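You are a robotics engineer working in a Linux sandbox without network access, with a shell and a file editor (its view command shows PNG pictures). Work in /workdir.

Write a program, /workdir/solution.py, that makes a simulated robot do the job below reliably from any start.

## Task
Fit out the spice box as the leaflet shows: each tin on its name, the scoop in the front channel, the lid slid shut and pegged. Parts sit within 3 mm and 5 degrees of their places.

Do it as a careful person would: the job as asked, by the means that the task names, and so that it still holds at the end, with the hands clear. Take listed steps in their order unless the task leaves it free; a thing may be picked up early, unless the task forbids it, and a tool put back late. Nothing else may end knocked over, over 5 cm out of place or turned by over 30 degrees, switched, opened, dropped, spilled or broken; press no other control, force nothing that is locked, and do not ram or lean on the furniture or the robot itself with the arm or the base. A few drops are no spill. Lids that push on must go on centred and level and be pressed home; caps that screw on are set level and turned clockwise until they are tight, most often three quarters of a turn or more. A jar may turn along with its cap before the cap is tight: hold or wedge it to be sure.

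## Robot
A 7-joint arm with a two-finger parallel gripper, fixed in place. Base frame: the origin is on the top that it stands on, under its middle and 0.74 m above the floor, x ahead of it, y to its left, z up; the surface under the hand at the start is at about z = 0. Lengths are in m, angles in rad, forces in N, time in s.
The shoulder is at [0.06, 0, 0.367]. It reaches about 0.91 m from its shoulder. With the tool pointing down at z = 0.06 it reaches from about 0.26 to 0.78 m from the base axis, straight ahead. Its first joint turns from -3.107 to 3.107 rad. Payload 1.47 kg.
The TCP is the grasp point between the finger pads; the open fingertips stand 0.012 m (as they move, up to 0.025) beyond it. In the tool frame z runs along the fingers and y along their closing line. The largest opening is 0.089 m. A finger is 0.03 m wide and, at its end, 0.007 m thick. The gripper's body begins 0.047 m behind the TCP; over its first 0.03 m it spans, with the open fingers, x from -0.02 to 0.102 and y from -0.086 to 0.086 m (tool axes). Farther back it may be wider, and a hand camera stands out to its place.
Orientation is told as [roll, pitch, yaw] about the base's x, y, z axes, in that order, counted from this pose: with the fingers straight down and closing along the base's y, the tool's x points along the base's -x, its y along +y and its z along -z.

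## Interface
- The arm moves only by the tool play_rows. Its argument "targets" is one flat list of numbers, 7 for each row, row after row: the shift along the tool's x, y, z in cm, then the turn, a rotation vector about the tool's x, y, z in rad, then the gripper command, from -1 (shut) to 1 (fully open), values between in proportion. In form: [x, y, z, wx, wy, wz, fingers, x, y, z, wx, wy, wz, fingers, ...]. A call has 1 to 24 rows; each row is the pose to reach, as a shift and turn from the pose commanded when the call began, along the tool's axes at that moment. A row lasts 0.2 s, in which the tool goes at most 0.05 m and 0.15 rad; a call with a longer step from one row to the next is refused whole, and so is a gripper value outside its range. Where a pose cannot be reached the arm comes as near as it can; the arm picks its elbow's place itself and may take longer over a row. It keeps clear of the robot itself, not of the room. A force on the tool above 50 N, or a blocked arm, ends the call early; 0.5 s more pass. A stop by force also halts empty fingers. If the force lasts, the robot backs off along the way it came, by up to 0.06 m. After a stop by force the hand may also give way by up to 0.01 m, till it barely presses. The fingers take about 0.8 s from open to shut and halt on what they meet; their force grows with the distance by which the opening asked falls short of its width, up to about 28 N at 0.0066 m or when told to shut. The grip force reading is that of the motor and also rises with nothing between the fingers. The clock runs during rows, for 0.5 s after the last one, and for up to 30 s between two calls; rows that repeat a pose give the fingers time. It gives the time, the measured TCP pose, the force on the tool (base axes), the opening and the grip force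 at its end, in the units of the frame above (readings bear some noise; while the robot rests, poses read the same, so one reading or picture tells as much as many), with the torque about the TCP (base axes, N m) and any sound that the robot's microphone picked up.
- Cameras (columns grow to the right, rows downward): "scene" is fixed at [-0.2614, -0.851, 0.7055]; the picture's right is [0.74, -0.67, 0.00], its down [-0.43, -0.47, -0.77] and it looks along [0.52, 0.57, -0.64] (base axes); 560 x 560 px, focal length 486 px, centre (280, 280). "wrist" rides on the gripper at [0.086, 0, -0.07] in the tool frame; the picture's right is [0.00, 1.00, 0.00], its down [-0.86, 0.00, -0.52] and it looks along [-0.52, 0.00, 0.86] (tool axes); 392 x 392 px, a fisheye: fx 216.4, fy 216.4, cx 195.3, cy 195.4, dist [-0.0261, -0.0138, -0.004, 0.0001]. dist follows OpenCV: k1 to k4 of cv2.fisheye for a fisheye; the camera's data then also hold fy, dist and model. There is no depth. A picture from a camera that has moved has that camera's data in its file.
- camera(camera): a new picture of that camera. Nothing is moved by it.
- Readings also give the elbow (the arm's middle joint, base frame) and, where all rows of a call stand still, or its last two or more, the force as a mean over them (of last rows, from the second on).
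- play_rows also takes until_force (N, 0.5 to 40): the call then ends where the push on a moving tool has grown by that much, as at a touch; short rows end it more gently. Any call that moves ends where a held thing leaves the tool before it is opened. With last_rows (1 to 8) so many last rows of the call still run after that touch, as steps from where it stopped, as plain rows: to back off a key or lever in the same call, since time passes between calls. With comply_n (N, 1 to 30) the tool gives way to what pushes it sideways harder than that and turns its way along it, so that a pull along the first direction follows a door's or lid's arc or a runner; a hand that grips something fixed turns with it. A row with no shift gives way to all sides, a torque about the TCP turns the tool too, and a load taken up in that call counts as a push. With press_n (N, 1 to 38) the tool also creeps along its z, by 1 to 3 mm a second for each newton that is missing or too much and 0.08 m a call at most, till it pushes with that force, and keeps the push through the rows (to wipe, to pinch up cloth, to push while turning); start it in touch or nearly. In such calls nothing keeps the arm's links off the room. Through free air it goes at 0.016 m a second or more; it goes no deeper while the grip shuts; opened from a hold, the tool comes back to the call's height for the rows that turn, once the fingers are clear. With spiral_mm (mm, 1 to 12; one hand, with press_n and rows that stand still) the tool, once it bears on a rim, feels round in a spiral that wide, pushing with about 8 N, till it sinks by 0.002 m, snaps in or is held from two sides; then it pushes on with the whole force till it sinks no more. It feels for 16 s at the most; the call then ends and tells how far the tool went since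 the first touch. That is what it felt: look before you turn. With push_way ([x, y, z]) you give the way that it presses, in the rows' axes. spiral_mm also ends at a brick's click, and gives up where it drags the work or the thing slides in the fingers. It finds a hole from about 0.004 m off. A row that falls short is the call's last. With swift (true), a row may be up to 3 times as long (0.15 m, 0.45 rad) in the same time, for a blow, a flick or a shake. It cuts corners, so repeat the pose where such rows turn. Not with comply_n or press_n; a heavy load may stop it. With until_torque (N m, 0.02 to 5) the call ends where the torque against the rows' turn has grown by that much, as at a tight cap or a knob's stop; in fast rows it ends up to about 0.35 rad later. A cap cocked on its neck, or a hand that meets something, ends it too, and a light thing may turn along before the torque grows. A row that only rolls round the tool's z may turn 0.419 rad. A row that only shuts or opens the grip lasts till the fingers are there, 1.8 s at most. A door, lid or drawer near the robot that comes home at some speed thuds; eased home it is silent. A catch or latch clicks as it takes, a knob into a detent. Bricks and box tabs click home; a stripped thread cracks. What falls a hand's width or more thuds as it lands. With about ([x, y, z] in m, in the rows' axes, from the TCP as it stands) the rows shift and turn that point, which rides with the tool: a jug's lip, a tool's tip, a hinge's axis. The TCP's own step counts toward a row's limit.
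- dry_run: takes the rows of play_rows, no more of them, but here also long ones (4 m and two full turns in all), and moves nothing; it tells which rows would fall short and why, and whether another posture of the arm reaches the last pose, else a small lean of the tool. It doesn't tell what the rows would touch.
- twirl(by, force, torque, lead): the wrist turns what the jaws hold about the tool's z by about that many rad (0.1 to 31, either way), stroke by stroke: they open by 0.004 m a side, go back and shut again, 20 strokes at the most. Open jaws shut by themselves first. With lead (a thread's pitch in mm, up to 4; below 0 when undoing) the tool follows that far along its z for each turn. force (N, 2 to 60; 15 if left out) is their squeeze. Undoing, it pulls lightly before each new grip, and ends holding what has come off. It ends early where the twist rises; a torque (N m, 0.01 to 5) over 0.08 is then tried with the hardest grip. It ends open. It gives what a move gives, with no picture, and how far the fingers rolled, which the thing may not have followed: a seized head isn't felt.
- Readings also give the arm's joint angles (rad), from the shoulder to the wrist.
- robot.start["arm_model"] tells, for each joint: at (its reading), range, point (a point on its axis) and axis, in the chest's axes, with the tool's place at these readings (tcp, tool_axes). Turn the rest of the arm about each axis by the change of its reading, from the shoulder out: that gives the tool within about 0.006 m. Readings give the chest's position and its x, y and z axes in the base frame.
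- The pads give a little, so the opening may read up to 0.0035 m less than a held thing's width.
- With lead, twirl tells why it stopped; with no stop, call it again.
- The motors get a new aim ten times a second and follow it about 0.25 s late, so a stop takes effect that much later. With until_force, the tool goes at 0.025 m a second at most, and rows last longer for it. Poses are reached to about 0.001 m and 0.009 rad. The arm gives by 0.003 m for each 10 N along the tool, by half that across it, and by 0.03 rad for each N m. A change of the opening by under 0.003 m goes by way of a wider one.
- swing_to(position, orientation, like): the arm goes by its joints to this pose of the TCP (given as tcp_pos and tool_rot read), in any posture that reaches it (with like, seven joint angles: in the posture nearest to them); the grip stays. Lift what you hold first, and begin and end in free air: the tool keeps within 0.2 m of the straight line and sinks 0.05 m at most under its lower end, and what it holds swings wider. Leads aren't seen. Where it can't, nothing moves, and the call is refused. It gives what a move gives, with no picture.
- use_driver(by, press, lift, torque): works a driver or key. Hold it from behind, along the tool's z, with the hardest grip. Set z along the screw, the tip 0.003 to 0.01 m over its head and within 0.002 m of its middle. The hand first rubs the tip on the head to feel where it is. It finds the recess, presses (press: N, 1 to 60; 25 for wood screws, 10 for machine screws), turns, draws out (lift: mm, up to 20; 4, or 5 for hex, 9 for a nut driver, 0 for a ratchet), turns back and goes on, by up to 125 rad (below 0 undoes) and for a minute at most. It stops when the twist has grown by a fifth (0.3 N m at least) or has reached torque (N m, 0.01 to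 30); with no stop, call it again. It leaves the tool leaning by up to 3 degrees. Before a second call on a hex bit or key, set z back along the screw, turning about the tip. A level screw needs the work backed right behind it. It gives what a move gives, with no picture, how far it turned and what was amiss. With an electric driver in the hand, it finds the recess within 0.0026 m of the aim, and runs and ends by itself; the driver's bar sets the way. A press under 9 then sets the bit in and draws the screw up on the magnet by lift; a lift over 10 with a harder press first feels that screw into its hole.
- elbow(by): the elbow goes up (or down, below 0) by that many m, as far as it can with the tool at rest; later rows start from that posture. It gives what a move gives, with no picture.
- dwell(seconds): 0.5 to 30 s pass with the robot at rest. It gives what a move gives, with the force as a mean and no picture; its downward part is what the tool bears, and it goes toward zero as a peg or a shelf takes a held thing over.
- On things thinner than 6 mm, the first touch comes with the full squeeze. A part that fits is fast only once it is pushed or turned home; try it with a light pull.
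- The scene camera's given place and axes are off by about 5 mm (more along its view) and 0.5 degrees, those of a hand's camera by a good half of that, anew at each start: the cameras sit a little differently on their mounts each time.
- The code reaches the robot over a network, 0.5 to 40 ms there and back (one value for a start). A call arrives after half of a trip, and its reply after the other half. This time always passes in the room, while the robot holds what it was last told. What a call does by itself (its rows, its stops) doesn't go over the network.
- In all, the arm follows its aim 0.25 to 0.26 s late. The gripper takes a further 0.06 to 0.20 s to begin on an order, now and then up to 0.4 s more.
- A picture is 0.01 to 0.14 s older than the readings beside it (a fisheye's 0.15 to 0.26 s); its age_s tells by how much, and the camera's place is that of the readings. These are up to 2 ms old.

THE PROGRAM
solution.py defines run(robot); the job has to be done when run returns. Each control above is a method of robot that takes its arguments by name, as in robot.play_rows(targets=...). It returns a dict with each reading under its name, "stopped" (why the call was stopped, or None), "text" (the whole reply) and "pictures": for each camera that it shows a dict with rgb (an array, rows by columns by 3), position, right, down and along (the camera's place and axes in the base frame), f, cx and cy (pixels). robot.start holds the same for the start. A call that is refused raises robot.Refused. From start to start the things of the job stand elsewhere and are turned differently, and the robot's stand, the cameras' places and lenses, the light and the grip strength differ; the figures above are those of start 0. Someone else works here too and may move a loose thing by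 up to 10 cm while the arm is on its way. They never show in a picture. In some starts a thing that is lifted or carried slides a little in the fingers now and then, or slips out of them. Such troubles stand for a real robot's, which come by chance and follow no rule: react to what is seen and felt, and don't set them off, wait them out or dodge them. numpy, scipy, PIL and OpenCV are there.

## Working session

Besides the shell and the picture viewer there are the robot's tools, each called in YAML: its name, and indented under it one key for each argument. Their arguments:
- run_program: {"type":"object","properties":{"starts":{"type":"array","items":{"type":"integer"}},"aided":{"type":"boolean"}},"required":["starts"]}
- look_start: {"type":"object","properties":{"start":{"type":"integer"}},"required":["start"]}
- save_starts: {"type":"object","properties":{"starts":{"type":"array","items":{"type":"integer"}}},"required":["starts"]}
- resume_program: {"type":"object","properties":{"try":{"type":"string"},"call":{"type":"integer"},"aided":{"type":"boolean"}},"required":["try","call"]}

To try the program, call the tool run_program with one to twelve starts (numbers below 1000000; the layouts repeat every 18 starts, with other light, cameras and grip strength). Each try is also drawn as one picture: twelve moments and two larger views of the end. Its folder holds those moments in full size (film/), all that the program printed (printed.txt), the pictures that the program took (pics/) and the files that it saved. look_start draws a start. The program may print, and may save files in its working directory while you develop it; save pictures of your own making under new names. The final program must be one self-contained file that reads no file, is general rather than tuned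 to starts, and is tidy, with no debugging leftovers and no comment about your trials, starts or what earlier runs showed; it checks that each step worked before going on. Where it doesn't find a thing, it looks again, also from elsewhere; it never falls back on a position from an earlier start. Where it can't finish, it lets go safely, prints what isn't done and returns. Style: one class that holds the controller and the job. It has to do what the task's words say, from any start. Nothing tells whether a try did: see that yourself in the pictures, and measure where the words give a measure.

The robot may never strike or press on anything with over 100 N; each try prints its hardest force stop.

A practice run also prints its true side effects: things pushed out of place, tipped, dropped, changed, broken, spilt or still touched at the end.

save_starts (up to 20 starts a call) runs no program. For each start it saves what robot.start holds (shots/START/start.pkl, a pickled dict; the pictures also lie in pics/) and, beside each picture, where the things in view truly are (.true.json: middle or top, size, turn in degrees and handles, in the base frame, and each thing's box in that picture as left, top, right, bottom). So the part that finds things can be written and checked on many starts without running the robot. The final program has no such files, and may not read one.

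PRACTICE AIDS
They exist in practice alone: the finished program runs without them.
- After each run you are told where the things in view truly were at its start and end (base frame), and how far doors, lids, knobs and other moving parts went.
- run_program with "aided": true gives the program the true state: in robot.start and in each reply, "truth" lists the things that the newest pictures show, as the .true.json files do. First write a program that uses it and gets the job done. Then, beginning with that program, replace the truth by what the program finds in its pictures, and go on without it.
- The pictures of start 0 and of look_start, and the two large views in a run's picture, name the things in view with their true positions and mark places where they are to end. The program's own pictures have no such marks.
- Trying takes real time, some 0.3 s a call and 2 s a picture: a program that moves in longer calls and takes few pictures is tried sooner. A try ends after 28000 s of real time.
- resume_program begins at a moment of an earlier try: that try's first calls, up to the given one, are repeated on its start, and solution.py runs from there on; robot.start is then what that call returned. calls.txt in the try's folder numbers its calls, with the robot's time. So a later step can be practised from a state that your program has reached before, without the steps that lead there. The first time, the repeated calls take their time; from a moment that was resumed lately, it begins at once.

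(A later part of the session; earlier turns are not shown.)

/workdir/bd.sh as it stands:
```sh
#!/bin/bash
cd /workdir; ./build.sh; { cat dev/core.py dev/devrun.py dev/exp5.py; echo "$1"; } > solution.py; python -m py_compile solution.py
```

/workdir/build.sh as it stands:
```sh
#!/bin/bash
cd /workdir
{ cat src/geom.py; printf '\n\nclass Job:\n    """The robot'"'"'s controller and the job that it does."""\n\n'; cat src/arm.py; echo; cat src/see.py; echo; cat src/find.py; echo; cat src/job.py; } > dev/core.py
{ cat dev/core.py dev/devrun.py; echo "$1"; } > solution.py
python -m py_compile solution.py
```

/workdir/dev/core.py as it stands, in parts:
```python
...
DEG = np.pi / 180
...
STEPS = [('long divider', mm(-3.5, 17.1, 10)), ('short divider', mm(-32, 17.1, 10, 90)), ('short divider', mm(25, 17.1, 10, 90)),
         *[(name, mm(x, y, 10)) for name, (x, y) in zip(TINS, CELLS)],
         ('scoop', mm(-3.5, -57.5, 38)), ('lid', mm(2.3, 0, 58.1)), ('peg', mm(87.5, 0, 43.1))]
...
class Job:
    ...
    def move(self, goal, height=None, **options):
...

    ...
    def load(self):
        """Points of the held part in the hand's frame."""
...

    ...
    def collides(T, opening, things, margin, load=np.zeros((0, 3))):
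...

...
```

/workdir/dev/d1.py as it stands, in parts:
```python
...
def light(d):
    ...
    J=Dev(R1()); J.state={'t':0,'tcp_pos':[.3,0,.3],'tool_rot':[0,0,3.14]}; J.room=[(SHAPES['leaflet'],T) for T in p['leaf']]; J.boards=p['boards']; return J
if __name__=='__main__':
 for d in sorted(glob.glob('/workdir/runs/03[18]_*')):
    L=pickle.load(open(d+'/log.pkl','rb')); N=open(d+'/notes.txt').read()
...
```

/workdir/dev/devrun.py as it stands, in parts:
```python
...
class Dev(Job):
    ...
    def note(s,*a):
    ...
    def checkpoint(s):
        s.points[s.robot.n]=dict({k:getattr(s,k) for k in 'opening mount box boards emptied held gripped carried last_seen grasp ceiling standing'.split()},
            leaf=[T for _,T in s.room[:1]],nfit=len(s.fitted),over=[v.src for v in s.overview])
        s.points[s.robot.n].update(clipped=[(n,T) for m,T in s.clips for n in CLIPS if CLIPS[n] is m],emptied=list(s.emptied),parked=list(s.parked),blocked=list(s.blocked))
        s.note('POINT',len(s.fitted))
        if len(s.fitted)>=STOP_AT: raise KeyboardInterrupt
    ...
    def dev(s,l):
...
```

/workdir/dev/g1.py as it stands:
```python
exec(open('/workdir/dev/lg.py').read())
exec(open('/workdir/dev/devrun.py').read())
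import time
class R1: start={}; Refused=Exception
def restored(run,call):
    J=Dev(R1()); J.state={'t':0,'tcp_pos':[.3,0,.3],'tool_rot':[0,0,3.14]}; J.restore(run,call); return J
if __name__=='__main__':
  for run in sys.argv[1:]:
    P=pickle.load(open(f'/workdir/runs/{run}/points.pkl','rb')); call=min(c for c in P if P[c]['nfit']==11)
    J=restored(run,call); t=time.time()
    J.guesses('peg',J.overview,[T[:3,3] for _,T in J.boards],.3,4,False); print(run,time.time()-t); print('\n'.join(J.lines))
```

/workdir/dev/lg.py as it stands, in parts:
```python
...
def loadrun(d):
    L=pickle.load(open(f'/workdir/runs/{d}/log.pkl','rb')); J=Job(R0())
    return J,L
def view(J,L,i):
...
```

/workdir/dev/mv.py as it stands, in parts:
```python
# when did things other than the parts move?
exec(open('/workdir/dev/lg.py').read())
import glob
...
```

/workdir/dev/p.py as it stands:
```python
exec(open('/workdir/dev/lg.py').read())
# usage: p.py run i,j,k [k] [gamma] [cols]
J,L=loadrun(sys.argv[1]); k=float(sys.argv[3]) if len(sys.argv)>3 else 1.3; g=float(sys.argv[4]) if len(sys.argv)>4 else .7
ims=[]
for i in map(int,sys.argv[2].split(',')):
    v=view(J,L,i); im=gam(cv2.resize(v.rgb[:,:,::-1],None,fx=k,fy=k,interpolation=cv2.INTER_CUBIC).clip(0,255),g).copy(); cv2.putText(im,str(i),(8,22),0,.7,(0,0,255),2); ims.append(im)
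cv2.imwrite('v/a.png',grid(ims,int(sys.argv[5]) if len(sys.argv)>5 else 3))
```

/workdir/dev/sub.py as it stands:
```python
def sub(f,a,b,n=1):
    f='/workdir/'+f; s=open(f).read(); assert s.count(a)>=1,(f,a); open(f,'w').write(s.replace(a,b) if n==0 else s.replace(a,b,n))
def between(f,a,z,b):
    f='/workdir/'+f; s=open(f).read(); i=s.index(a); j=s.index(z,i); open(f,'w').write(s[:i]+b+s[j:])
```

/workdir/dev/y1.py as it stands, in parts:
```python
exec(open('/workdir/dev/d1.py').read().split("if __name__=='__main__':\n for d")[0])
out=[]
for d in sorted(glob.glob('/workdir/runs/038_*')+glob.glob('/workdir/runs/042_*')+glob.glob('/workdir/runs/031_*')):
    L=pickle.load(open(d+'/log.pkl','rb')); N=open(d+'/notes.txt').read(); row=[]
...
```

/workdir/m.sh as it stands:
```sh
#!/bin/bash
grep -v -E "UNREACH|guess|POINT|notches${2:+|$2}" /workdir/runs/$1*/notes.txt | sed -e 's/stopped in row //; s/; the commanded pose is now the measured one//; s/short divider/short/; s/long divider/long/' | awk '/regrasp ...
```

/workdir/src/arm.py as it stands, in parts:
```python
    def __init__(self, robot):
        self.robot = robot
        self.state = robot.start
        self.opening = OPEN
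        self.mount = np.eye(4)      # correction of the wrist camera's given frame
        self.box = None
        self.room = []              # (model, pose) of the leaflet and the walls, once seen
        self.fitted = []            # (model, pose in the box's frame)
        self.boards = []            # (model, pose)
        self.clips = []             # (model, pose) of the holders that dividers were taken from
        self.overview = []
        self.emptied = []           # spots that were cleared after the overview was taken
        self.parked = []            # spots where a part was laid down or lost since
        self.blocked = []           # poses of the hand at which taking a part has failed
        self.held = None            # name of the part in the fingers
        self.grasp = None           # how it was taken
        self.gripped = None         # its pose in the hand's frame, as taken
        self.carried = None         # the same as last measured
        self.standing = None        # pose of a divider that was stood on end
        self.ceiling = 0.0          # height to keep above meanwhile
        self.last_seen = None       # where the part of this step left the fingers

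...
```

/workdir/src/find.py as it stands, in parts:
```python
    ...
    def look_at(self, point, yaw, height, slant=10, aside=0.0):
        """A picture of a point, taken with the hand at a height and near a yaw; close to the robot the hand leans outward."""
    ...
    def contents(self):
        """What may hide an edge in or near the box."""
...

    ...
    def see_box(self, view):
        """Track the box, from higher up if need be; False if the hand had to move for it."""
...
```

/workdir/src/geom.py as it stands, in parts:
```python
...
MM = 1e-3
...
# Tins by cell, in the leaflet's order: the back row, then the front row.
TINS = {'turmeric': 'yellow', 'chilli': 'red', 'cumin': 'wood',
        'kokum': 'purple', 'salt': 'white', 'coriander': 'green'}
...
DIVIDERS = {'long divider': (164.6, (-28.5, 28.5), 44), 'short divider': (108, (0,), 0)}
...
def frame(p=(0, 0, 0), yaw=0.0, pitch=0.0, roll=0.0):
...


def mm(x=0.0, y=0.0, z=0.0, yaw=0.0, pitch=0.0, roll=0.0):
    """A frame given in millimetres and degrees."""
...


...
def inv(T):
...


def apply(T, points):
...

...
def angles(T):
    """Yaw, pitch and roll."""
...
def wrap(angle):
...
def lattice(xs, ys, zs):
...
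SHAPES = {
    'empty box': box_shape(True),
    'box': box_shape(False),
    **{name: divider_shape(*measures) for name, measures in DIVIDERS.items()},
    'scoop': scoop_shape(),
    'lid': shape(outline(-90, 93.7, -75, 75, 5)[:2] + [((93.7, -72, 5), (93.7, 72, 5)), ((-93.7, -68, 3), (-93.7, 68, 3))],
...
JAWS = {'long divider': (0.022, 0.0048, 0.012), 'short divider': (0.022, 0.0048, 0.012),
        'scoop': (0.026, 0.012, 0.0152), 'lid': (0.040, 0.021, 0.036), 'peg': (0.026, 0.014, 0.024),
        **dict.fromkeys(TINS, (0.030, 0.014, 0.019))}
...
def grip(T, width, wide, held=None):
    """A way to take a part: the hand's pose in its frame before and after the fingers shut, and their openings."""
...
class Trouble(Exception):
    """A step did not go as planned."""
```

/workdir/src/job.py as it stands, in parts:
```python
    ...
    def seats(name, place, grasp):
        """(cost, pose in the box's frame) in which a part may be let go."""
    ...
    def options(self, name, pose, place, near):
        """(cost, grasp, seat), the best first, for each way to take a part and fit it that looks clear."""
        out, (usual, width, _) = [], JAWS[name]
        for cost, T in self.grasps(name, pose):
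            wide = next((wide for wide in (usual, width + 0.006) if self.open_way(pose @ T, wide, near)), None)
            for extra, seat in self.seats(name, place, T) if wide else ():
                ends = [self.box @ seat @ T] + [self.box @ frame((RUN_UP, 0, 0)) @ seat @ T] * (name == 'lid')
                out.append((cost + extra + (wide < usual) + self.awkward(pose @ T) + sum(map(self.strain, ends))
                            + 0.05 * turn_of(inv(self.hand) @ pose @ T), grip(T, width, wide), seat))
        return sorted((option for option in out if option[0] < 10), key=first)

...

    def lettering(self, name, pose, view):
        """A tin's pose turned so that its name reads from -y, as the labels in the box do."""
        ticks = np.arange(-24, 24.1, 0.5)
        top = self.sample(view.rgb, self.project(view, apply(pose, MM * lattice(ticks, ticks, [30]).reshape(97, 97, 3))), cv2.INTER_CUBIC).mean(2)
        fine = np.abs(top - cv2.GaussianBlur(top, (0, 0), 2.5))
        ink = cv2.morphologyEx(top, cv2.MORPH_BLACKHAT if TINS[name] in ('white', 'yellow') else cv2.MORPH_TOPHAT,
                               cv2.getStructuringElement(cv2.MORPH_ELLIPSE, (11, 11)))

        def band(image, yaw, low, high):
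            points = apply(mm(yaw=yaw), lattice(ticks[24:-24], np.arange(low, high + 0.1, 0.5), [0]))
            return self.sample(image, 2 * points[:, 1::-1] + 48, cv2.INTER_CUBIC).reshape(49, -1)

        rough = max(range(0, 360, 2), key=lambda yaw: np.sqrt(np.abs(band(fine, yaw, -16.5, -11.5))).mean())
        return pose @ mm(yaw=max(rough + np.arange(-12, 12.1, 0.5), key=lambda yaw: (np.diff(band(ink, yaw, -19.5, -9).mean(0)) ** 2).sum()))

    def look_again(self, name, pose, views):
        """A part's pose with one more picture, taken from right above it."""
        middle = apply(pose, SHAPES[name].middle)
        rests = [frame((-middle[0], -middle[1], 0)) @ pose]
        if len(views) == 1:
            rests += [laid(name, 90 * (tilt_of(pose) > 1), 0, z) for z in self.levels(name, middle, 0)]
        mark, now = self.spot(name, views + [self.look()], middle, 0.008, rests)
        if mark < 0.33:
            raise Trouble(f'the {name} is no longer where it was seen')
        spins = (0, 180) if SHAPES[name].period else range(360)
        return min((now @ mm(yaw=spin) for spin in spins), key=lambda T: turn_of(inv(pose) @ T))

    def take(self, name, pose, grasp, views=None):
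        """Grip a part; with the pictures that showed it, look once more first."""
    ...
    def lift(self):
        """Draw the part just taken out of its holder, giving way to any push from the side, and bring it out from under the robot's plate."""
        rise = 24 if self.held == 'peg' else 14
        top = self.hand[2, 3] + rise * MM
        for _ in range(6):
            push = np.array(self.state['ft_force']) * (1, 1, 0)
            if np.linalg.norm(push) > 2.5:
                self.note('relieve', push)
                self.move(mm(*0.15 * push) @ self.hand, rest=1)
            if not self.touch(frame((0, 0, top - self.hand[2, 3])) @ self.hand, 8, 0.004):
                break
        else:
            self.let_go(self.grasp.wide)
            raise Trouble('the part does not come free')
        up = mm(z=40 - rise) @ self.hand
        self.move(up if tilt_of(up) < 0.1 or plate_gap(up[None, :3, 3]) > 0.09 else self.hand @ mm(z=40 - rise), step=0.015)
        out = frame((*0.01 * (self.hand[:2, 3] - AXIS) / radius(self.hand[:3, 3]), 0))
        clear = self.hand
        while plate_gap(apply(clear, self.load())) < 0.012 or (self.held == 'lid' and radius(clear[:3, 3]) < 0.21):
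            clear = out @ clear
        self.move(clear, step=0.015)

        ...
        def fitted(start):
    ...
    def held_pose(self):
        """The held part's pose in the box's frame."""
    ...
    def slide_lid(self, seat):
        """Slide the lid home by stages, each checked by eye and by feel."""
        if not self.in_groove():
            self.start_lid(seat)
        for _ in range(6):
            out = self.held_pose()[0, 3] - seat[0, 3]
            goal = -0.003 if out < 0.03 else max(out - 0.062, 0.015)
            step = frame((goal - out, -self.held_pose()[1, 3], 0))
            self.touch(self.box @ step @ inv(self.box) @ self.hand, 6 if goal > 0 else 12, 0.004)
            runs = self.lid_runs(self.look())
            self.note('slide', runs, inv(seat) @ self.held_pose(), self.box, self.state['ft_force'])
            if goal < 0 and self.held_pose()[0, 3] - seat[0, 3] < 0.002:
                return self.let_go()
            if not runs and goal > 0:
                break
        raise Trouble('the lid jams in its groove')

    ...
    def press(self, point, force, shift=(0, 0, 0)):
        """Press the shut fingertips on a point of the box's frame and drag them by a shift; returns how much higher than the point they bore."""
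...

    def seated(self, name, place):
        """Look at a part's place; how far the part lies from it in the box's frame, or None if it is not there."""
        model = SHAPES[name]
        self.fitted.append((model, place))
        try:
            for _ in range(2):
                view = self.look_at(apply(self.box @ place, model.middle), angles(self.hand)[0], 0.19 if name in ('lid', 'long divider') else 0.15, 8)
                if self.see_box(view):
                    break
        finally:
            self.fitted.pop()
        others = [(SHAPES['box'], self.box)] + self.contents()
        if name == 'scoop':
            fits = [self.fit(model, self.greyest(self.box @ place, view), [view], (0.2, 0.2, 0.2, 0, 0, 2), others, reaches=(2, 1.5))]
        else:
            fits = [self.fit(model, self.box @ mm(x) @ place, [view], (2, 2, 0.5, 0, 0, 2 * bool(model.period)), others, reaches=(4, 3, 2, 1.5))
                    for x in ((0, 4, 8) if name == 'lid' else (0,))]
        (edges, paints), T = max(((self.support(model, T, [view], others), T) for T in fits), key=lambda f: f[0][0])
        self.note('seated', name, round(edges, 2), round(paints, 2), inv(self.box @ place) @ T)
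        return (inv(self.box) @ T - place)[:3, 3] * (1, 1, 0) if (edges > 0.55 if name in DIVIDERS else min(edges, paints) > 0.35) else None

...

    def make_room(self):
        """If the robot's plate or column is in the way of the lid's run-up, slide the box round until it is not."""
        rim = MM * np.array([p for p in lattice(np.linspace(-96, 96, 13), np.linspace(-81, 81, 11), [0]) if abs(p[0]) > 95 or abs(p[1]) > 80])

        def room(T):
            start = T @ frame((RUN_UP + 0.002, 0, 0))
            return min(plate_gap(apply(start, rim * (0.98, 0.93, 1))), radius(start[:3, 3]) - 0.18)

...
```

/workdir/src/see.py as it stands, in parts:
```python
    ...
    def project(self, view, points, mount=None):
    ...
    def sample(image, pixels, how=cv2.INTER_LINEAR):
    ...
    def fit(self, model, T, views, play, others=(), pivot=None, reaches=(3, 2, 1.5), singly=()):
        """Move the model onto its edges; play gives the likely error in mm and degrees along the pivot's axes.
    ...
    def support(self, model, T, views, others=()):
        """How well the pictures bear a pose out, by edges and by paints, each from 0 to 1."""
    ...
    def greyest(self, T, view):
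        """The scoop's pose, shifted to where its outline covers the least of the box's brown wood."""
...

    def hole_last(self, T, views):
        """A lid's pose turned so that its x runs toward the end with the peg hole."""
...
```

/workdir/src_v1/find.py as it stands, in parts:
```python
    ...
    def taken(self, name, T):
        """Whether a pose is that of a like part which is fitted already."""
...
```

```bash
cd /workdir && cat > dev/y2.py <<'EOF'
exec(open('/workdir/dev/lg.py').read())
import re
for d,n in (('042_start42','chilli'),('042_start42','cumin'),('042_start48','kokum'),('042_start56','turmeric'),('042_start67','cumin'),('042_start67','salt')):
    L=pickle.load(open(f'/workdir/runs/{d}/log.pkl','rb')); k=[s[0] for s in STEPS].index(n); row=[]
    for i,l in enumerate(L):
        ts=[t for t in l['truth'] or [] if n in t['name']]
        if ts and l['nfit'] in (k,k+1):
            t=ts[0]
            if l['held']==n: row.append('v%d held %.0f t%d'%(i,wrap(np.radians(t['yaw'])-angles(l['hand']@l['gripped'])[0])/DEG,t['tilt']))
            elif np.linalg.norm(t['centre'][:2]-l['box'][:2,3])<0.1: row.append('v%d box %.0f'%(i,wrap(np.radians(t['yaw'])-angles(l['box'])[0])/DEG))
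    print(d,n,row)
    for line in open(f'/workdir/runs/{d}/notes.txt'):
        if re.search(f'(grip|down|seated|hold) {n}',line): print('    ',line.strip()[:110])
EOF
python dev/y2.py
```

```text
042_start42 chilli ['v36 held 1 t1', 'v37 box 5', 'v38 box 5', 'v39 box 5', 'v40 box 5']
     431 c312 v35 grip chilli 0.0138 <-0.7 -0.4 0.1|-0.4 -0.2 0.5> False
     439 c319 v36 hold chilli 0.75 <0.2 0.5 -0.1|-0.0 -1.5 0.2> 0.75 <0.2 0.5 -0.1|-0.0 -1.5 0.2>
     454 c328 v36 down chilli <1.3 -0.3 1.2|-0.1 0.2 -0.2>
     472 c345 v37 seated chilli 0.87 0.8 <-0.9 0.5 0.1|-0.0 0.0 0.0>
042_start42 cumin ['v40 held -1 t0', 'v41 box -5', 'v42 box -5', 'v43 box -5', 'v44 box -5', 'v45 box -5', 'v46 box -5', 'v47 box -5', 'v48 box -5', 'v49 box -5', 'v50 box -5', 'v51 box -5', 'v52 box -5', 'v53 box -5']
     496 c364 v39 grip cumin 0.0141 <-0.2 0.4 0.0|0.4 0.2 -0.3> False
     505 c371 v40 hold cumin 0.72 <0.0 0.6 0.1|-0.0 -1.3 0.7> 0.77 <0.3 0.6 -0.5|-0.0 -1.2 0.6>
     516 c376 v40 down cumin <-0.3 0.7 1.6|-0.2 0.2 0.3>
     528 c388 v41 seated cumin 0.75 0.79 <-1.2 0.7 -0.0|-0.0 0.0 0.0>
042_start48 kokum ['v57 held -5 t0', 'v58 box -6', 'v59 box -6', 'v60 box -6', 'v61 box -6']
     772 c505 v56 grip kokum 0.014 <0.3 -0.0 -0.4|-0.0 0.1 -0.1> False
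     782 c512 v57 hold kokum 0.63 <0.2 -0.3 -0.6|-0.0 -1.8 -0.1> 0.69 <0.1 -0.4 -0.5|0.0 -2.0 -0.2>
     798 c522 v57 down kokum <0.2 -0.1 0.6|-0.1 0.0 0.0>
     805 c529 v58 seated kokum 0.89 0.57 <-0.3 -0.1 0.3|0.0 0.0 0.0>
042_start56 turmeric ['v32 held 5 t0', 'v33 box 6', 'v34 box 6', 'v35 box 6', 'v36 box 6']
     366 c252 v31 grip turmeric 0.0142 <0.3 0.1 -0.1|-0.2 0.0 -0.1> False
     377 c260 v32 hold turmeric 0.66 <0.2 0.5 -1.3|-0.0 -1.2 0.8> 0.66 <0.4 0.5 -1.5|-0.0 -1.1 0.8>
     389 c266 v32 down turmeric <-0.1 0.0 0.0|0.1 0.1 0.3>
     397 c274 v33 seated turmeric 0.75 0.63 <0.0 0.7 0.1|-0.0 0.0 0.0>
042_start67 cumin ['v41 held -4 t1', 'v42 box -5', 'v43 box -5', 'v44 box -5', 'v45 box -5']
     404 c286 v34 grip cumin 0.0139 <0.2 -0.4 0.0|-0.0 0.0 0.0> False
     456 c327 v40 grip cumin 0.0137 <-0.6 -0.4 -0.3|-0.1 0.1 0.4> False
     470 c335 v41 hold cumin 0.66 <-0.0 -0.4 -1.2|-0.0 1.0 -0.1> 0.76 <0.3 -0.5 -2.1|-0.0 1.0 -0.1>
     480 c339 v41 down cumin <-0.4 -0.3 -0.5|-0.0 0.0 0.0>
     487 c346 v42 seated cumin 0.85 0.55 <1.3 -0.2 0.2|0.0 0.0 0.0>
042_start67 salt ['v49 held -3 t0', 'v50 box -4', 'v51 box -4', 'v52 box -4', 'v53 box -4']
     564 c404 v48 grip salt 0.014 <-0.0 0.1 0.7|-0.1 0.0 0.0> False
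     572 c411 v49 hold salt 0.83 <0.1 0.3 0.1|0.0 0.4 0.4> 0.88 <-0.9 0.4 -1.5|-0.0 -2.7 0.3>
     588 c421 v49 down salt <-0.1 0.6 1.0|0.2 0.0 -0.3>
     605 c438 v50 seated salt 0.94 0.71 <0.1 0.8 0.2|0.0 0.0 0.0>
```

```bash
cd /workdir && ./build.sh && cat > dev/y3.py <<'EOF'
exec(open('/workdir/dev/d1.py').read().split("if __name__=='__main__':\n for d")[0])
for d in sorted(glob.glob('/workdir/runs/038_*')+glob.glob('/workdir/runs/042_*')):
    L=pickle.load(open(d+'/log.pkl','rb')); N=open(d+'/notes.txt').read(); row=[]; J=None
    for m in re.finditer(r'v(\d+) seated (turmeric|chilli|cumin|kokum|salt|coriander) [\d.]+ [\d.]+ <(.*?)>',N):
        J=J or light(d); i=int(m.group(1)); n=m.group(2); a=[float(x) for x in m.group(3).replace('|',' ').split()]
        ts=[t for t in L[i]['truth'] or [] if n in t['name']]
        if not ts: continue
        J.mount=L[i]['mount']; J.box=L[min(i+1,len(L)-1)]['box']; v=J.dev(L[i]); T=J.box@dict(STEPS)[n]@mm(*a)
        T=J.lettering(n,T,v); row.append('%s %.0f/%.1f'%(n[:3],wrap(np.radians(ts[0]['yaw'])-angles(J.box)[0])/DEG,wrap(angles(T)[0]-np.radians(ts[0]['yaw']))/DEG))
    if row: print(d[-11:],' '.join(row))
EOF
python dev/y3.py
```

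```text
038_start36 tur -1/4.5 chi 0/-1.4 cum 1/-0.0 kok 1/-0.6 sal -0/1.5 cor 1/0.5
038_start49 tur -0/0.9 chi 1/-0.5 cum -0/-0.1 cum -0/0.4 kok -0/-0.7 sal -0/-0.7 cor 1/0.4
038_start50 tur 1/1.1 chi -0/-1.4 cum -0/0.0 kok 1/-0.9 kok 1/-1.9 sal -0/-0.9 cor 1/0.1
038_start53 tur 0/-5.5 chi 1/-0.0 cum 1/-0.0 kok 1/-2.0 sal -1/-1.0 cor 0/-0.0
042_start42 tur -1/-0.4 chi 5/-0.4 cum -5/0.7 kok 0/1.2 kok 0/0.2 sal 1/-0.8 cor 0/-0.2 cor 0/-0.2
042_start48 tur 1/0.4 chi 0/-1.6 cum 0/-0.1 kok -6/0.4 sal -2/0.4 cor 0/-0.6
042_start50 tur 1/2.3 chi 2/-0.7 cum -0/0.8 kok 1/-1.2 kok 1/1.3 sal 1/-2.7 cor 1/-1.2
042_start52 tur 1/0.5 chi 1/-0.4 cum -0/-0.5 cum 0/-0.6 kok -1/-0.0 sal -1/-0.1 cor -0/0.0
042_start56 tur 6/84.7 chi 1/-1.3 cum 1/0.4 kok -0/0.8 sal 2/-0.6 cor -0/-0.1
042_start57 tur 0/1.9 chi 1/-1.7 cum -1/-0.7 kok 1/-0.2 sal -1/0.3 cor 0/-1.1
042_start67 tur 0/-2.7 chi 1/-0.2 cum -5/0.3 kok 1/0.8 sal -4/2.8 cor 0/1.3
042_start71 tur 0/1.1 chi 0/-0.9 cum -1/1.1 kok 1/-0.3 kok 1/0.1 sal 0/-1.8 cor 1/0.2
```

```bash
cd /workdir && python - <<'EOF'
exec(open('/workdir/dev/sub.py').read())
s=open('/workdir/src/job.py').read()
i=s.index("    def lettering("); j=s.index("    def look_again(")
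open('/workdir/src/job.py','w').write(s[:i]+s[j:])
sub('src/see.py',"    def hole_last(",'''    def tin_top(self, pose, view):
        """The brightness all over a tin's top, two pixels to the mm."""
        ticks = np.arange(-24, 24.1, 0.5)
        return self.sample(view.rgb, self.project(view, apply(pose, MM * lattice(ticks, ticks, [30]).reshape(97, 97, 3))), cv2.INTER_CUBIC).mean(2)

    def band(self, top, yaw, low, high, half=12):
        """A strip of a tin's top, turned by a yaw in degrees, between two distances from its middle."""
        points = apply(mm(yaw=yaw), lattice(np.arange(-half, half + 0.1, 0.5), np.arange(low, high + 0.1, 0.5), [0]))
        return self.sample(top, 2 * points[:, 1::-1] + 48, cv2.INTER_CUBIC).reshape(4 * half + 1, -1)

    def ink(self, name, pose, view):
        way = cv2.MORPH_BLACKHAT if TINS[name] in ('white', 'yellow') else cv2.MORPH_TOPHAT
        return cv2.morphologyEx(np.log(self.tin_top(pose, view).clip(0) + 10), way, cv2.getStructuringElement(cv2.MORPH_ELLIPSE, (11, 11)))

    def lettering(self, name, pose, view):
        """A tin's pose turned so that its name reads from -y, as the labels in the box do; the name's look is kept."""
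        top, ink = self.tin_top(pose, view), self.ink(name, pose, view)
        fine = np.abs(top - cv2.GaussianBlur(top, (0, 0), 2.5))
        rough = max(range(0, 360, 2), key=lambda yaw: np.sqrt(np.abs(self.band(fine, yaw, -16.5, -11.5))).mean())
        yaw = max(rough + np.arange(-12, 12.1, 0.5), key=lambda yaw: (np.diff(self.band(ink, yaw, -19.5, -9).mean(0)) ** 2).sum())
        self.label = self.band(ink, yaw, -17.5, -10.5, 13)
        return pose @ mm(yaw=yaw)

    def relettering(self, name, pose, view):
        """A tin's pose turned a little, so that its name shows where it did before the tin was taken."""
        ink = self.ink(name, pose, view)
        match, yaw = max((cv2.matchTemplate(self.band(ink, yaw, -19, -9, 15), self.label, cv2.TM_CCOEFF_NORMED).max(), yaw) for yaw in np.arange(-15, 15.1, 0.5))
        self.dbg = match
        return pose @ mm(yaw=yaw * (match > 0.5))

    def hole_last(''')
s=open('/workdir/dev/y3.py').read()
s=s.replace("        J.mount=L[i]['mount']; J.box","""        m0=list(re.finditer(r'v(\\d+) take %s'%n,N[:m.start()]))[-1]; i0=int(m0.group(1)); sp=re.findall(r'v%d (?:spot|inspect) %s [\\d.]+ <(.*?)>'%(i0,n),N)[-1]
        if not re.search(r'v%d seated'%(i0-1),N): i0-=2
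        J.mount=L[i0]['mount']; T0=J.lettering(n,mm(*[float(x) for x in sp.replace('|',' ').split()]),J.dev(L[i0])); t0=[t for t in L[i0]['truth'] if n in t['name']][0]
        e0=wrap(angles(T0)[0]-np.radians(t0['yaw']))/DEG
        J.mount=L[i]['mount']; J.box""").replace("J.lettering(n,T,v)","J.relettering(n,T,v)").replace("'%s %.0f/%.1f'%(n[:3],","'%s %.2f %.0f %.0f/%.1f'%(n[:3],J.dbg,e0,")
open('/workdir/dev/y3.py','w').write(s)
EOF
./build.sh; python dev/y3.py | sed 's/-0 /0 /g; s/-0\//0\//g'
```

```text
038_start36 tur 0.80 1 -1/1.5 chi 0.87 0 0/1.1 cum 0.85 -1 1/-0.0 kok 0.90 0 1/-0.6 sal 0.85 1 0/0.5 cor 0.96 0 1/-0.0
038_start49 tur 0.63 -1 0/-3.6 chi 0.88 -1 1/-0.5 cum 0.87 1 0/0.9 cum 0.86 0 0/0.9 kok 0.87 0 0/-0.2 sal 0.83 -1 0/-0.2 cor 0.92 0 1/0.4
038_start50 tur 0.57 0 1/1.6 chi 0.92 0 0/-0.9 cum 0.86 0 0/0.5 kok 0.88 0 1/-2.4 kok 0.88 0 1/-2.4 sal 0.90 0 0/0.1 cor 0.93 0 1/-0.4
038_start53 tur 0.57 0 0/-2.0 chi 0.88 0 1/1.0 cum 0.82 0 1/-0.0 kok 0.86 -1 1/-2.5 sal 0.91 0 -1/-0.5 cor 0.94 0 0/-0.0
042_start42 tur 0.72 0 -1/1.1 chi 0.85 0 5/0.6 cum 0.89 0 -5/-0.3 kok 0.85 -1 0/-0.3 kok 0.86 -1 0/-0.8 sal 0.79 0 1/1.7 cor 0.80 0 0/-0.2 cor 0.86 0 0/-0.7
042_start48 tur 0.70 0 1/-1.6 chi 0.93 -1 0/-2.1 cum 0.85 -1 0/-1.1 kok 0.91 0 -6/-0.1 sal 0.84 2 -2/0.9 cor 0.96 0 0/-0.6
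042_start50 tur 0.66 0 1/2.3 chi 0.92 0 2/-0.2 cum 0.93 0 0/1.3 kok 0.86 0 1/-1.7 kok 0.84 0 1/-0.2 sal 0.85 0 1/-2.2 cor 0.93 0 1/-1.2
042_start52 tur 0.64 0 1/-1.0 chi 0.91 0 1/-0.4 cum 0.91 0 0/0.0 cum 0.94 0 0/0.9 kok 0.65 0 -1/-0.0 sal 0.87 1 -1/0.9 cor 0.93 0 0/0.0
042_start56 tur 0.72 -1 6/0.7 chi 0.91 0 1/-0.8 cum 0.80 0 1/-0.6 kok 0.93 0 0/0.3 sal 0.85 0 2/1.4 cor 0.96 0 0/0.4
042_start57 tur 0.71 0 0/1.9 chi 0.91 -1 1/-1.2 cum 0.89 0 -1/0.3 kok 0.84 0 1/0.3 sal 0.88 1 -1/1.3 cor 0.93 0 0/-0.6
042_start67 tur 0.67 -1 0/-5.2 chi 0.93 -1 1/0.3 cum 0.93 1 -5/-0.2 kok 0.90 0 1/0.3 sal 0.88 0 -4/0.8 cor 0.91 1 0/0.8
042_start71 tur 0.58 0 0/1.6 chi 0.79 0 0/0.6 cum 0.88 0 -1/0.6 kok 0.86 -1 1/-0.3 kok 0.92 -1 1/-0.9 sal 0.85 0 0/0.2 cor 0.94 0 1/-0.3
```

```bash
cd /workdir && sed -e 's/^for d in sorted.*/IM=[]\nfor d in ["\/workdir\/runs\/"+r for r in "038_start49 042_start67 042_start50 038_start53".split()]:/' -e 's/        T=J.relettering/        IM+=[cv2.resize(np.hstack([a.T[::-1] for a in (J.tin_top(T0,J.dev(L[i0])) if 0 else J.tin_top(T,v)*1.5,J.ink(n,T,v)*400)]).clip(0,255).astype(np.uint8),None,fx=2,fy=2)]*(n in ("turmeric","kokum") and (len(IM)%2==(n=="kokum")))\n        T=J.relettering/' dev/y3.py > dev/y4.py; echo "cv2.imwrite('/workdir/v/a.png',np.hstack([np.vstack(IM[i:i+2]) for i in range(0,8,2)]))" >> dev/y4.py; python dev/y4.py >/dev/null
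```

```text
(no output)
```

View /workdir/v/a.png

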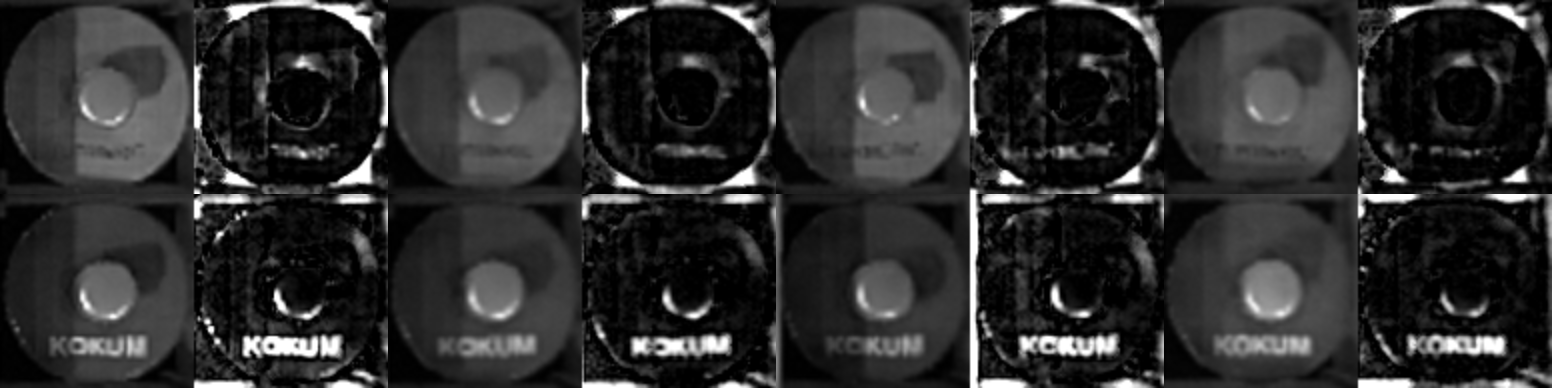

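```bash
cd /workdir && python - <<'EOF'
exec(open('/workdir/dev/sub.py').read())
sub('src/see.py',"        self.dbg = match\n","")
between('src/job.py',"    def seated(self","    def make_room(",'''    def seated(self, name, seat):
        """Look at a part's seat; the part's pose in the box's frame, or None if it is not there."""
        model, height = SHAPES[name], 0.19 if name in ('lid', 'long divider') else 0.12 if name in TINS else 0.15
        self.fitted.append((model, seat))
        try:
            for _ in range(2):
                view = self.look_at(apply(self.box @ seat, model.middle), angles(self.hand)[0], height, 8)
                if self.see_box(view):
                    break
        finally:
            self.fitted.pop()
        others = [(SHAPES['box'], self.box)] + self.contents()
        if name == 'scoop':
            fits = [self.fit(model, self.greyest(self.box @ seat, view), [view], (0.2, 0.2, 0.2, 0, 0, 2), others, reaches=(2, 1.5))]
        else:
            fits = [self.fit(model, self.box @ mm(x) @ seat, [view], (2, 2, 0.5, 0, 0, 2 * bool(model.period)), others, reaches=(4, 3, 2, 1.5))
                    for x in ((0, 4, 8) if name == 'lid' else (0,))]
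        (edges, paints), T = max(((self.support(model, T, [view], others), T) for T in fits), key=lambda f: f[0][0])
        T = self.relettering(name, T, view) if name in TINS else T
        self.note('seated', name, round(edges, 2), round(paints, 2), inv(self.box @ seat) @ T)
        return inv(self.box) @ T if (edges > 0.55 if name in DIVIDERS else min(edges, paints) > 0.35) else None

    def make_good(self, name, place, seat):
        """Check that a part is in its place, and bring it there if it is a little off."""
        if name == 'peg':
            if abs(self.press(apply(place, np.array([0, 0, 36 * MM])), 8) + 0.001) > 0.003:
                raise Trouble('the peg is not home')
            return
        seat = place if name == 'scoop' else seat
        for tries_left in (2, 1, 0):
            pose = self.seated(name, seat)
            if pose is None:
                raise Trouble(f'the {name} is not in its place')
            off, spin = (pose - seat)[:3, 3] * (1, 1, 0), angles(inv(seat) @ pose)[0] * (name in TINS)
            if name in DIVIDERS or np.linalg.norm(off) < (0.0018 if tries_left else 0.0028) and (abs(spin) < 3.2 * DEG or not tries_left):
                return
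            if tries_left and name == 'scoop':
                self.press(apply(place, MM * np.array([-25, 1, 12])) + (off[0], 1.5 * max(0, off[1]), 0), 4, -1.35 * off)
            elif tries_left:
                turn = frame(yaw=0.85 * spin)
                self.take(name, self.box @ frame(off) @ seat @ turn, grip(inv(turn) @ self.grasp.T, *JAWS[name][1:]))
                (self.slide_lid if name == 'lid' else self.set_down)(seat)
        raise Trouble(f'the {name} does not stay in its place')

''')
sub('src/arm.py',"        self.standing = None ","        self.label = None           # how the name on the tin of this step looked\n        self.standing = None ")
sub('dev/devrun.py',"grasp ceiling standing","grasp ceiling standing label")
EOF
./build.sh; ./m.sh 042_start52 | sed -n '/take lid/,/take peg/p' | cut -c1-150 | head -40; ./m.sh 042_start42 | grep -B4 'not close';  ./m.sh 042_start56 | grep -B5 -E 'no longer|met some';  ./m.sh 042_start50 | grep -B4 'not get'
```

```text
 773 c514 v60 take lid 1.4 <492.9 -100.7 47.3|-44.5 -15.0 -0.0>
 783 c519 v61 spot lid 0.67 <497.1 -104.9 10.0|-44.6 0.0 0.0>
 800 c530 v61 grip lid 0.0209 <-0.4 0.1 0.2|-0.4 -0.0 -0.1> False
 810 c539 v62 truth [-2.3  0.1  0.7] tilt 0 exp 0 w 20.9
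 810 c539 v62 hold lid 0.77 <-0.5 -0.3 -0.1|0.5 -0.1 0.3> 0.78 <-0.5 -0.3 -0.1|0.5 -0.1 0.3>
 820 c546 v62 porch <173.5 -0.1 9.6|-0.4 -3.6 -0.1> [0.0, 0.3, -1.0]
 828 c551 v63 truth [-1.9  0.3  1.2] tilt 1 exp 0 w 20.9
 828 c551 v63 hold lid 0.77 <0.1 -0.5 0.1|-0.1 -0.4 0.4> 0.77 <0.1 -0.5 0.1|-0.1 -0.4 0.4>
 828 c551 v63 entered True <135.2 -0.3 1.0|0.2 -0.4 0.3> [-0.4, 0.5, -1.4]
 834 c555 v64 truth [-1.6  0.4  1. ] tilt 1 exp 0 w 20.9
 834 c555 v64 slide True <73.1 -0.3 1.0|0.2 -0.1 -0.1> <316.2 96.7 0.0|-24.9 0.0 0.0> [0.8, -0.1, -3.8]
 838 c559 v65 truth [-1.9  0.8  1.3] tilt 0 exp 0 w 20.9
 838 c559 v65 slide True <63.2 0.2 0.8|0.1 -0.1 -0.2> <316.2 96.7 0.0|-24.9 0.0 0.0> [-1.4, -1.2, -4.9]
 842 c563 v66 truth [-1.9  0.8  1.2] tilt 0 exp 0 w 20.9
 842 c563 v66 slide True <51.1 0.0 0.8|-0.1 0.0 0.2> <316.2 96.9 0.0|-25.0 0.0 0.0> [1.4, -0.8, -4.8]
 846 c567 v67 truth [-1.6  0.8  1.1] tilt 0 exp 0 w 20.9
 846 c567 v67 slide True <37.9 -0.2 0.8|-0.1 0.2 0.1> <316.0 96.8 0.0|-25.1 0.0 0.0> [-1.5, -0.7, -4.0]
 849 c571 v68 truth [-1.9 -0.1  1.1] tilt 0 exp 0 w 20.9
 849 c571 v68 slide True <33.7 0.7 0.9|-0.2 0.2 0.2> <315.9 96.7 0.0|-24.9 0.0 0.0> [-1.3, 1.0, -1.5]
 852 c575 v69 truth [-1.5  0.3  0.9] tilt 0 exp 0 w 20.9
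 852 c575 v69 slide True <28.1 -0.2 1.0|-0.2 0.2 0.1> <315.9 97.0 0.0|-25.0 0.0 0.0> [-1.2, -0.2, -3.9]
 852 c575 v69 TROUBLE the lid jams in its groove
 864 c580 v69 park 0.1 3.3 <360.0 -300.0 0.0|0.0 0.0 0.0> <354.4 -299.6 37.2|-0.5 -18.4 -0.2>
 902 c588 v69 laid <359.8 -301.1 -0.5|-0.2 -0.1 -0.3> q [-1.3  0.6  0.5  2.4  1.1 -0.1  1.2]
 944 c610 v74 spot lid 0.81 <358.0 -300.1 0.0|1.2 0.0 0.0>
 944 c611 v74 take lid 1.4 <353.4 -300.2 37.3|1.2 -15.0 -0.0>
 954 c616 v75 spot lid 0.83 <358.2 -300.2 -0.0|1.2 0.0 0.0>
 963 c621 v75 grip lid 0.0208 <0.4 -0.5 0.0|-0.1 -0.3 0.4> False
 990 c633 v76 truth [-0.8  0.2  0.8] tilt 0 exp 0 w 20.8
 990 c633 v76 hold lid 0.85 <0.6 -0.4 -0.3|0.1 -0.2 -0.3> 0.85 <0.6 -0.4 -0.3|0.1 -0.2 -0.3>
 995 c636 v76 porch <173.5 -0.5 10.3|-0.1 -3.8 0.1> [-0.5, 0.1, -0.8]
1003 c641 v77 truth [-1.  -0.1  1.1] tilt 0 exp 0 w 20.8
1003 c641 v77 hold lid 0.78 <0.2 0.3 0.0|0.1 0.0 0.2> 0.78 <0.2 0.3 0.0|0.1 0.0 0.2>
1003 c641 v77 entered True <134.5 0.2 -0.2|0.2 0.1 -0.1> [-0.4, -0.3, -0.6]
1010 c645 v78 truth [-1.   0.5  0.8] tilt 0 exp 1 w 20.8
1010 c645 v78 slide True <72.1 0.2 -0.0|0.1 0.0 -0.6> <315.3 97.0 0.0|-24.9 0.0 0.0> [0.1, -2.2, -1.6]
1015 c649 v79 truth [-0.6  0.5  0.2] tilt 0 exp 0 w 20.8
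1015 c649 v79 slide True <15.5 -0.6 0.4|0.0 0.0 -0.4> <315.4 97.2 0.0|-24.8 0.0 0.0> [0.0, 0.9, -0.9]
1019 c653 v80 truth [-1.3  0.7  1.1] tilt 0 exp 0 w 20.8
1019 c653 v80 slide True <-1.4 -0.2 0.8|-0.1 -0.2 -0.4> <315.4 97.2 0.0|-24.8 0.0 0.0> [2.9, -1.4, -2.2]
 534 c392 v42 spot kokum 0.83 <684.3 190.5 10.0|0.0 0.0 0.0>
 534 c393 v42 take kokum 0.0 <684.3 190.5 69.5|-154.0 0.0 0.0>
 537 c396 v43 spot kokum 0.71 <684.1 190.3 10.0|0.0 0.0 0.0>
 552 c407 v43 grip kokum 0.0001 <0.2 0.1 -0.3|-0.4 0.0 0.0> False
 552 c407 v43 TROUBLE the fingers did not close on the kokum
 714 c499 v57 down salt <0.1 0.3 -0.5|0.4 0.1 0.4>
 721 c506 v58 seated salt 0.96 0.88 <-0.6 0.8 0.2|0.0 0.0 0.0>
 730 c510 v59 spot coriander 0.85 <376.8 590.9 10.0|0.0 0.0 0.0>
 730 c511 v59 take coriander 0.0 <376.8 590.9 69.5|-38.5 0.0 0.0>
 733 c514 v60 spot coriander 0.25 <376.8 590.9 10.0|-128.5 0.0 0.0>
 733 c514 v60 TROUBLE the coriander is no longer where it was seen
--
 939 c666 v78 seated lid 0.86 0.98 <-1.4 0.9 0.1|-0.3 0.0 0.0>
 967 c683 v83 spot peg 1.05 <222.8 -192.5 0.0|0.0 0.0 0.0>
 967 c683 v83 near block <208.5 -157.4 10.0|-0.2 0.0 0.0>
 967 c684 v83 take peg 0.1 <222.8 -192.5 48.0|120.0 0.0 0.0>
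 973 c688 v84 spot peg 0.63 <222.5 -192.2 0.0|0.0 0.0 0.0>
 982 c693 v84 TROUBLE the fingers met something on their way to the peg
 346 c217 v35 spot short 0.41 <372.7 160.7 2.4|29.7 0.0 90.0>
 346 c217 v35 inspect short 0.89 <377.6 163.4 2.6|-150.3 -0.2 -90.1>
 346 c217 v35 near lid <260.2 -1.1 10.0|71.7 0.0 0.0>
 346 c217 v35 regrasp 17.8 <-31.8 -26.1 22.0|150.0 -0.0 -90.1> 0.044 0.056 #1
 370 c222 v35 TROUBLE the hand did not get to [0.426 0.166 0.048]: 3: the force on the tool changed by as much as was asked; the commanded pose now lies on the row's line
```

```bash
cd /workdir && python - <<'EOF'
exec(open('/workdir/dev/sub.py').read())
sub('src/job.py','''        for _ in range(6):
            out = self.held_pose()[0, 3] - seat[0, 3]''','''        for _ in range(12):
            out = self.held_pose()[0, 3] - seat[0, 3]''')
sub('src/job.py',"step = frame((goal - out, -self.held_pose()[1, 3], 0))","step = frame((goal - out, -self.held_pose()[1, 3], 0))\n            self.move(mm(z=np.clip(0.25 * self.state['ft_force'][2], -1, 1)) @ self.hand, rest=1)")
EOF
./m.sh 042_start56 | sed -n '/TROUBLE the fingers met/,$p' | head -12 | cut -c1-140; python dev/p.py 042_start56 84,86,88 1.2 0.8 3
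```

```text
 982 c693 v84 TROUBLE the fingers met something on their way to the peg
1009 c711 v89 spot peg 0.71 <222.1 -192.4 0.0|0.0 0.0 0.0>
1009 c711 v89 near block <208.1 -156.5 10.0|0.3 0.0 0.0>
1009 c712 v89 take peg 0.2 <222.1 -192.4 48.0|80.0 0.0 0.0>
1017 c716 v90 spot peg 0.71 <222.1 -192.2 0.0|0.0 0.0 0.0>
1029 c724 v90 grip peg 0.0141 <0.1 0.3 0.0|0.2 0.1 0.2> False
1040 c732 v91 truth [ 0.2 -0.   1.1] tilt 0 exp 0 w 14.1
1040 c732 v91 hold peg 0.64 <0.0 0.3 0.8|0.0 0.0 0.2> 0.64 <0.0 0.3 0.8|0.0 0.0 0.2>
1055 c743 v91 down peg <-0.4 -0.9 16.3|-0.0 -0.2 -0.2>
1058 c745 v91 peg <0.5 0.1 0.2|0.1 0.1 0.3> [0.2, -0.3, 0.0]
1070 c753 v91 press -0.7 [0. 0. 0.] [-0.2, -0.2, 0.8]
```

View /workdir/v/a.png

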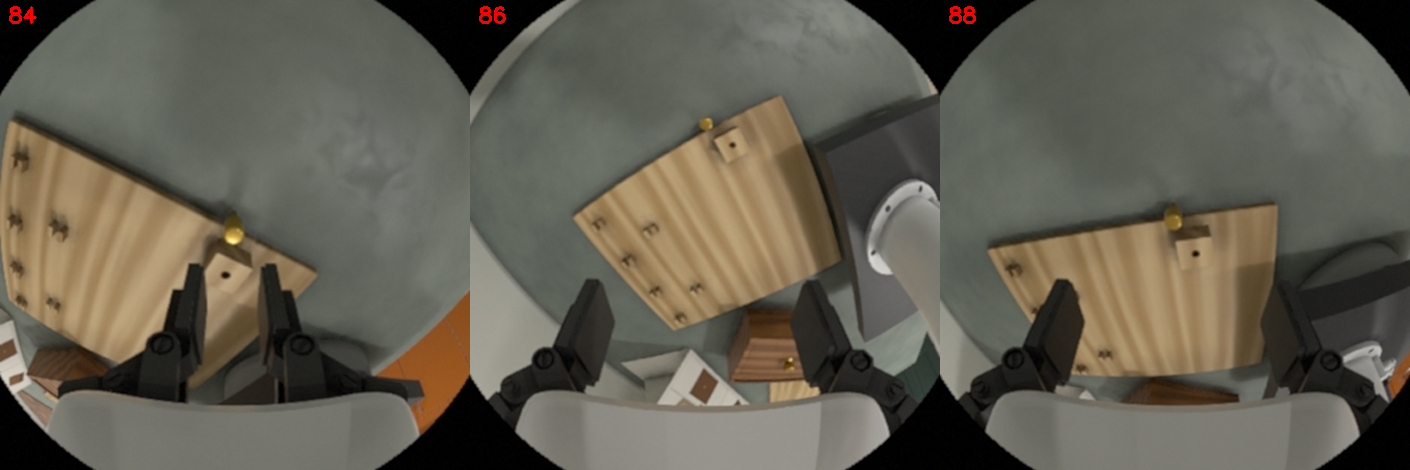

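```bash
cd /workdir && python - <<'EOF'
exec(open('/workdir/dev/sub.py').read())
sub('src/job.py','''            for extra, seat in self.seats(name, place, T) if wide else ():
''','''            cost += sum(0.3 * self.collides(pose @ T, usual, near, margin) for margin in (0.003, 0.006))
            for extra, seat in self.seats(name, place, T) if wide else ():
''')
EOF
./bd.sh "GIVE_UP=14; DROPS=range(3,12); PDROP=0.5; PBOX=0.5; SEED=2; T_MAX=3600; R_MAX=3000"
```

```text
(no output)
```

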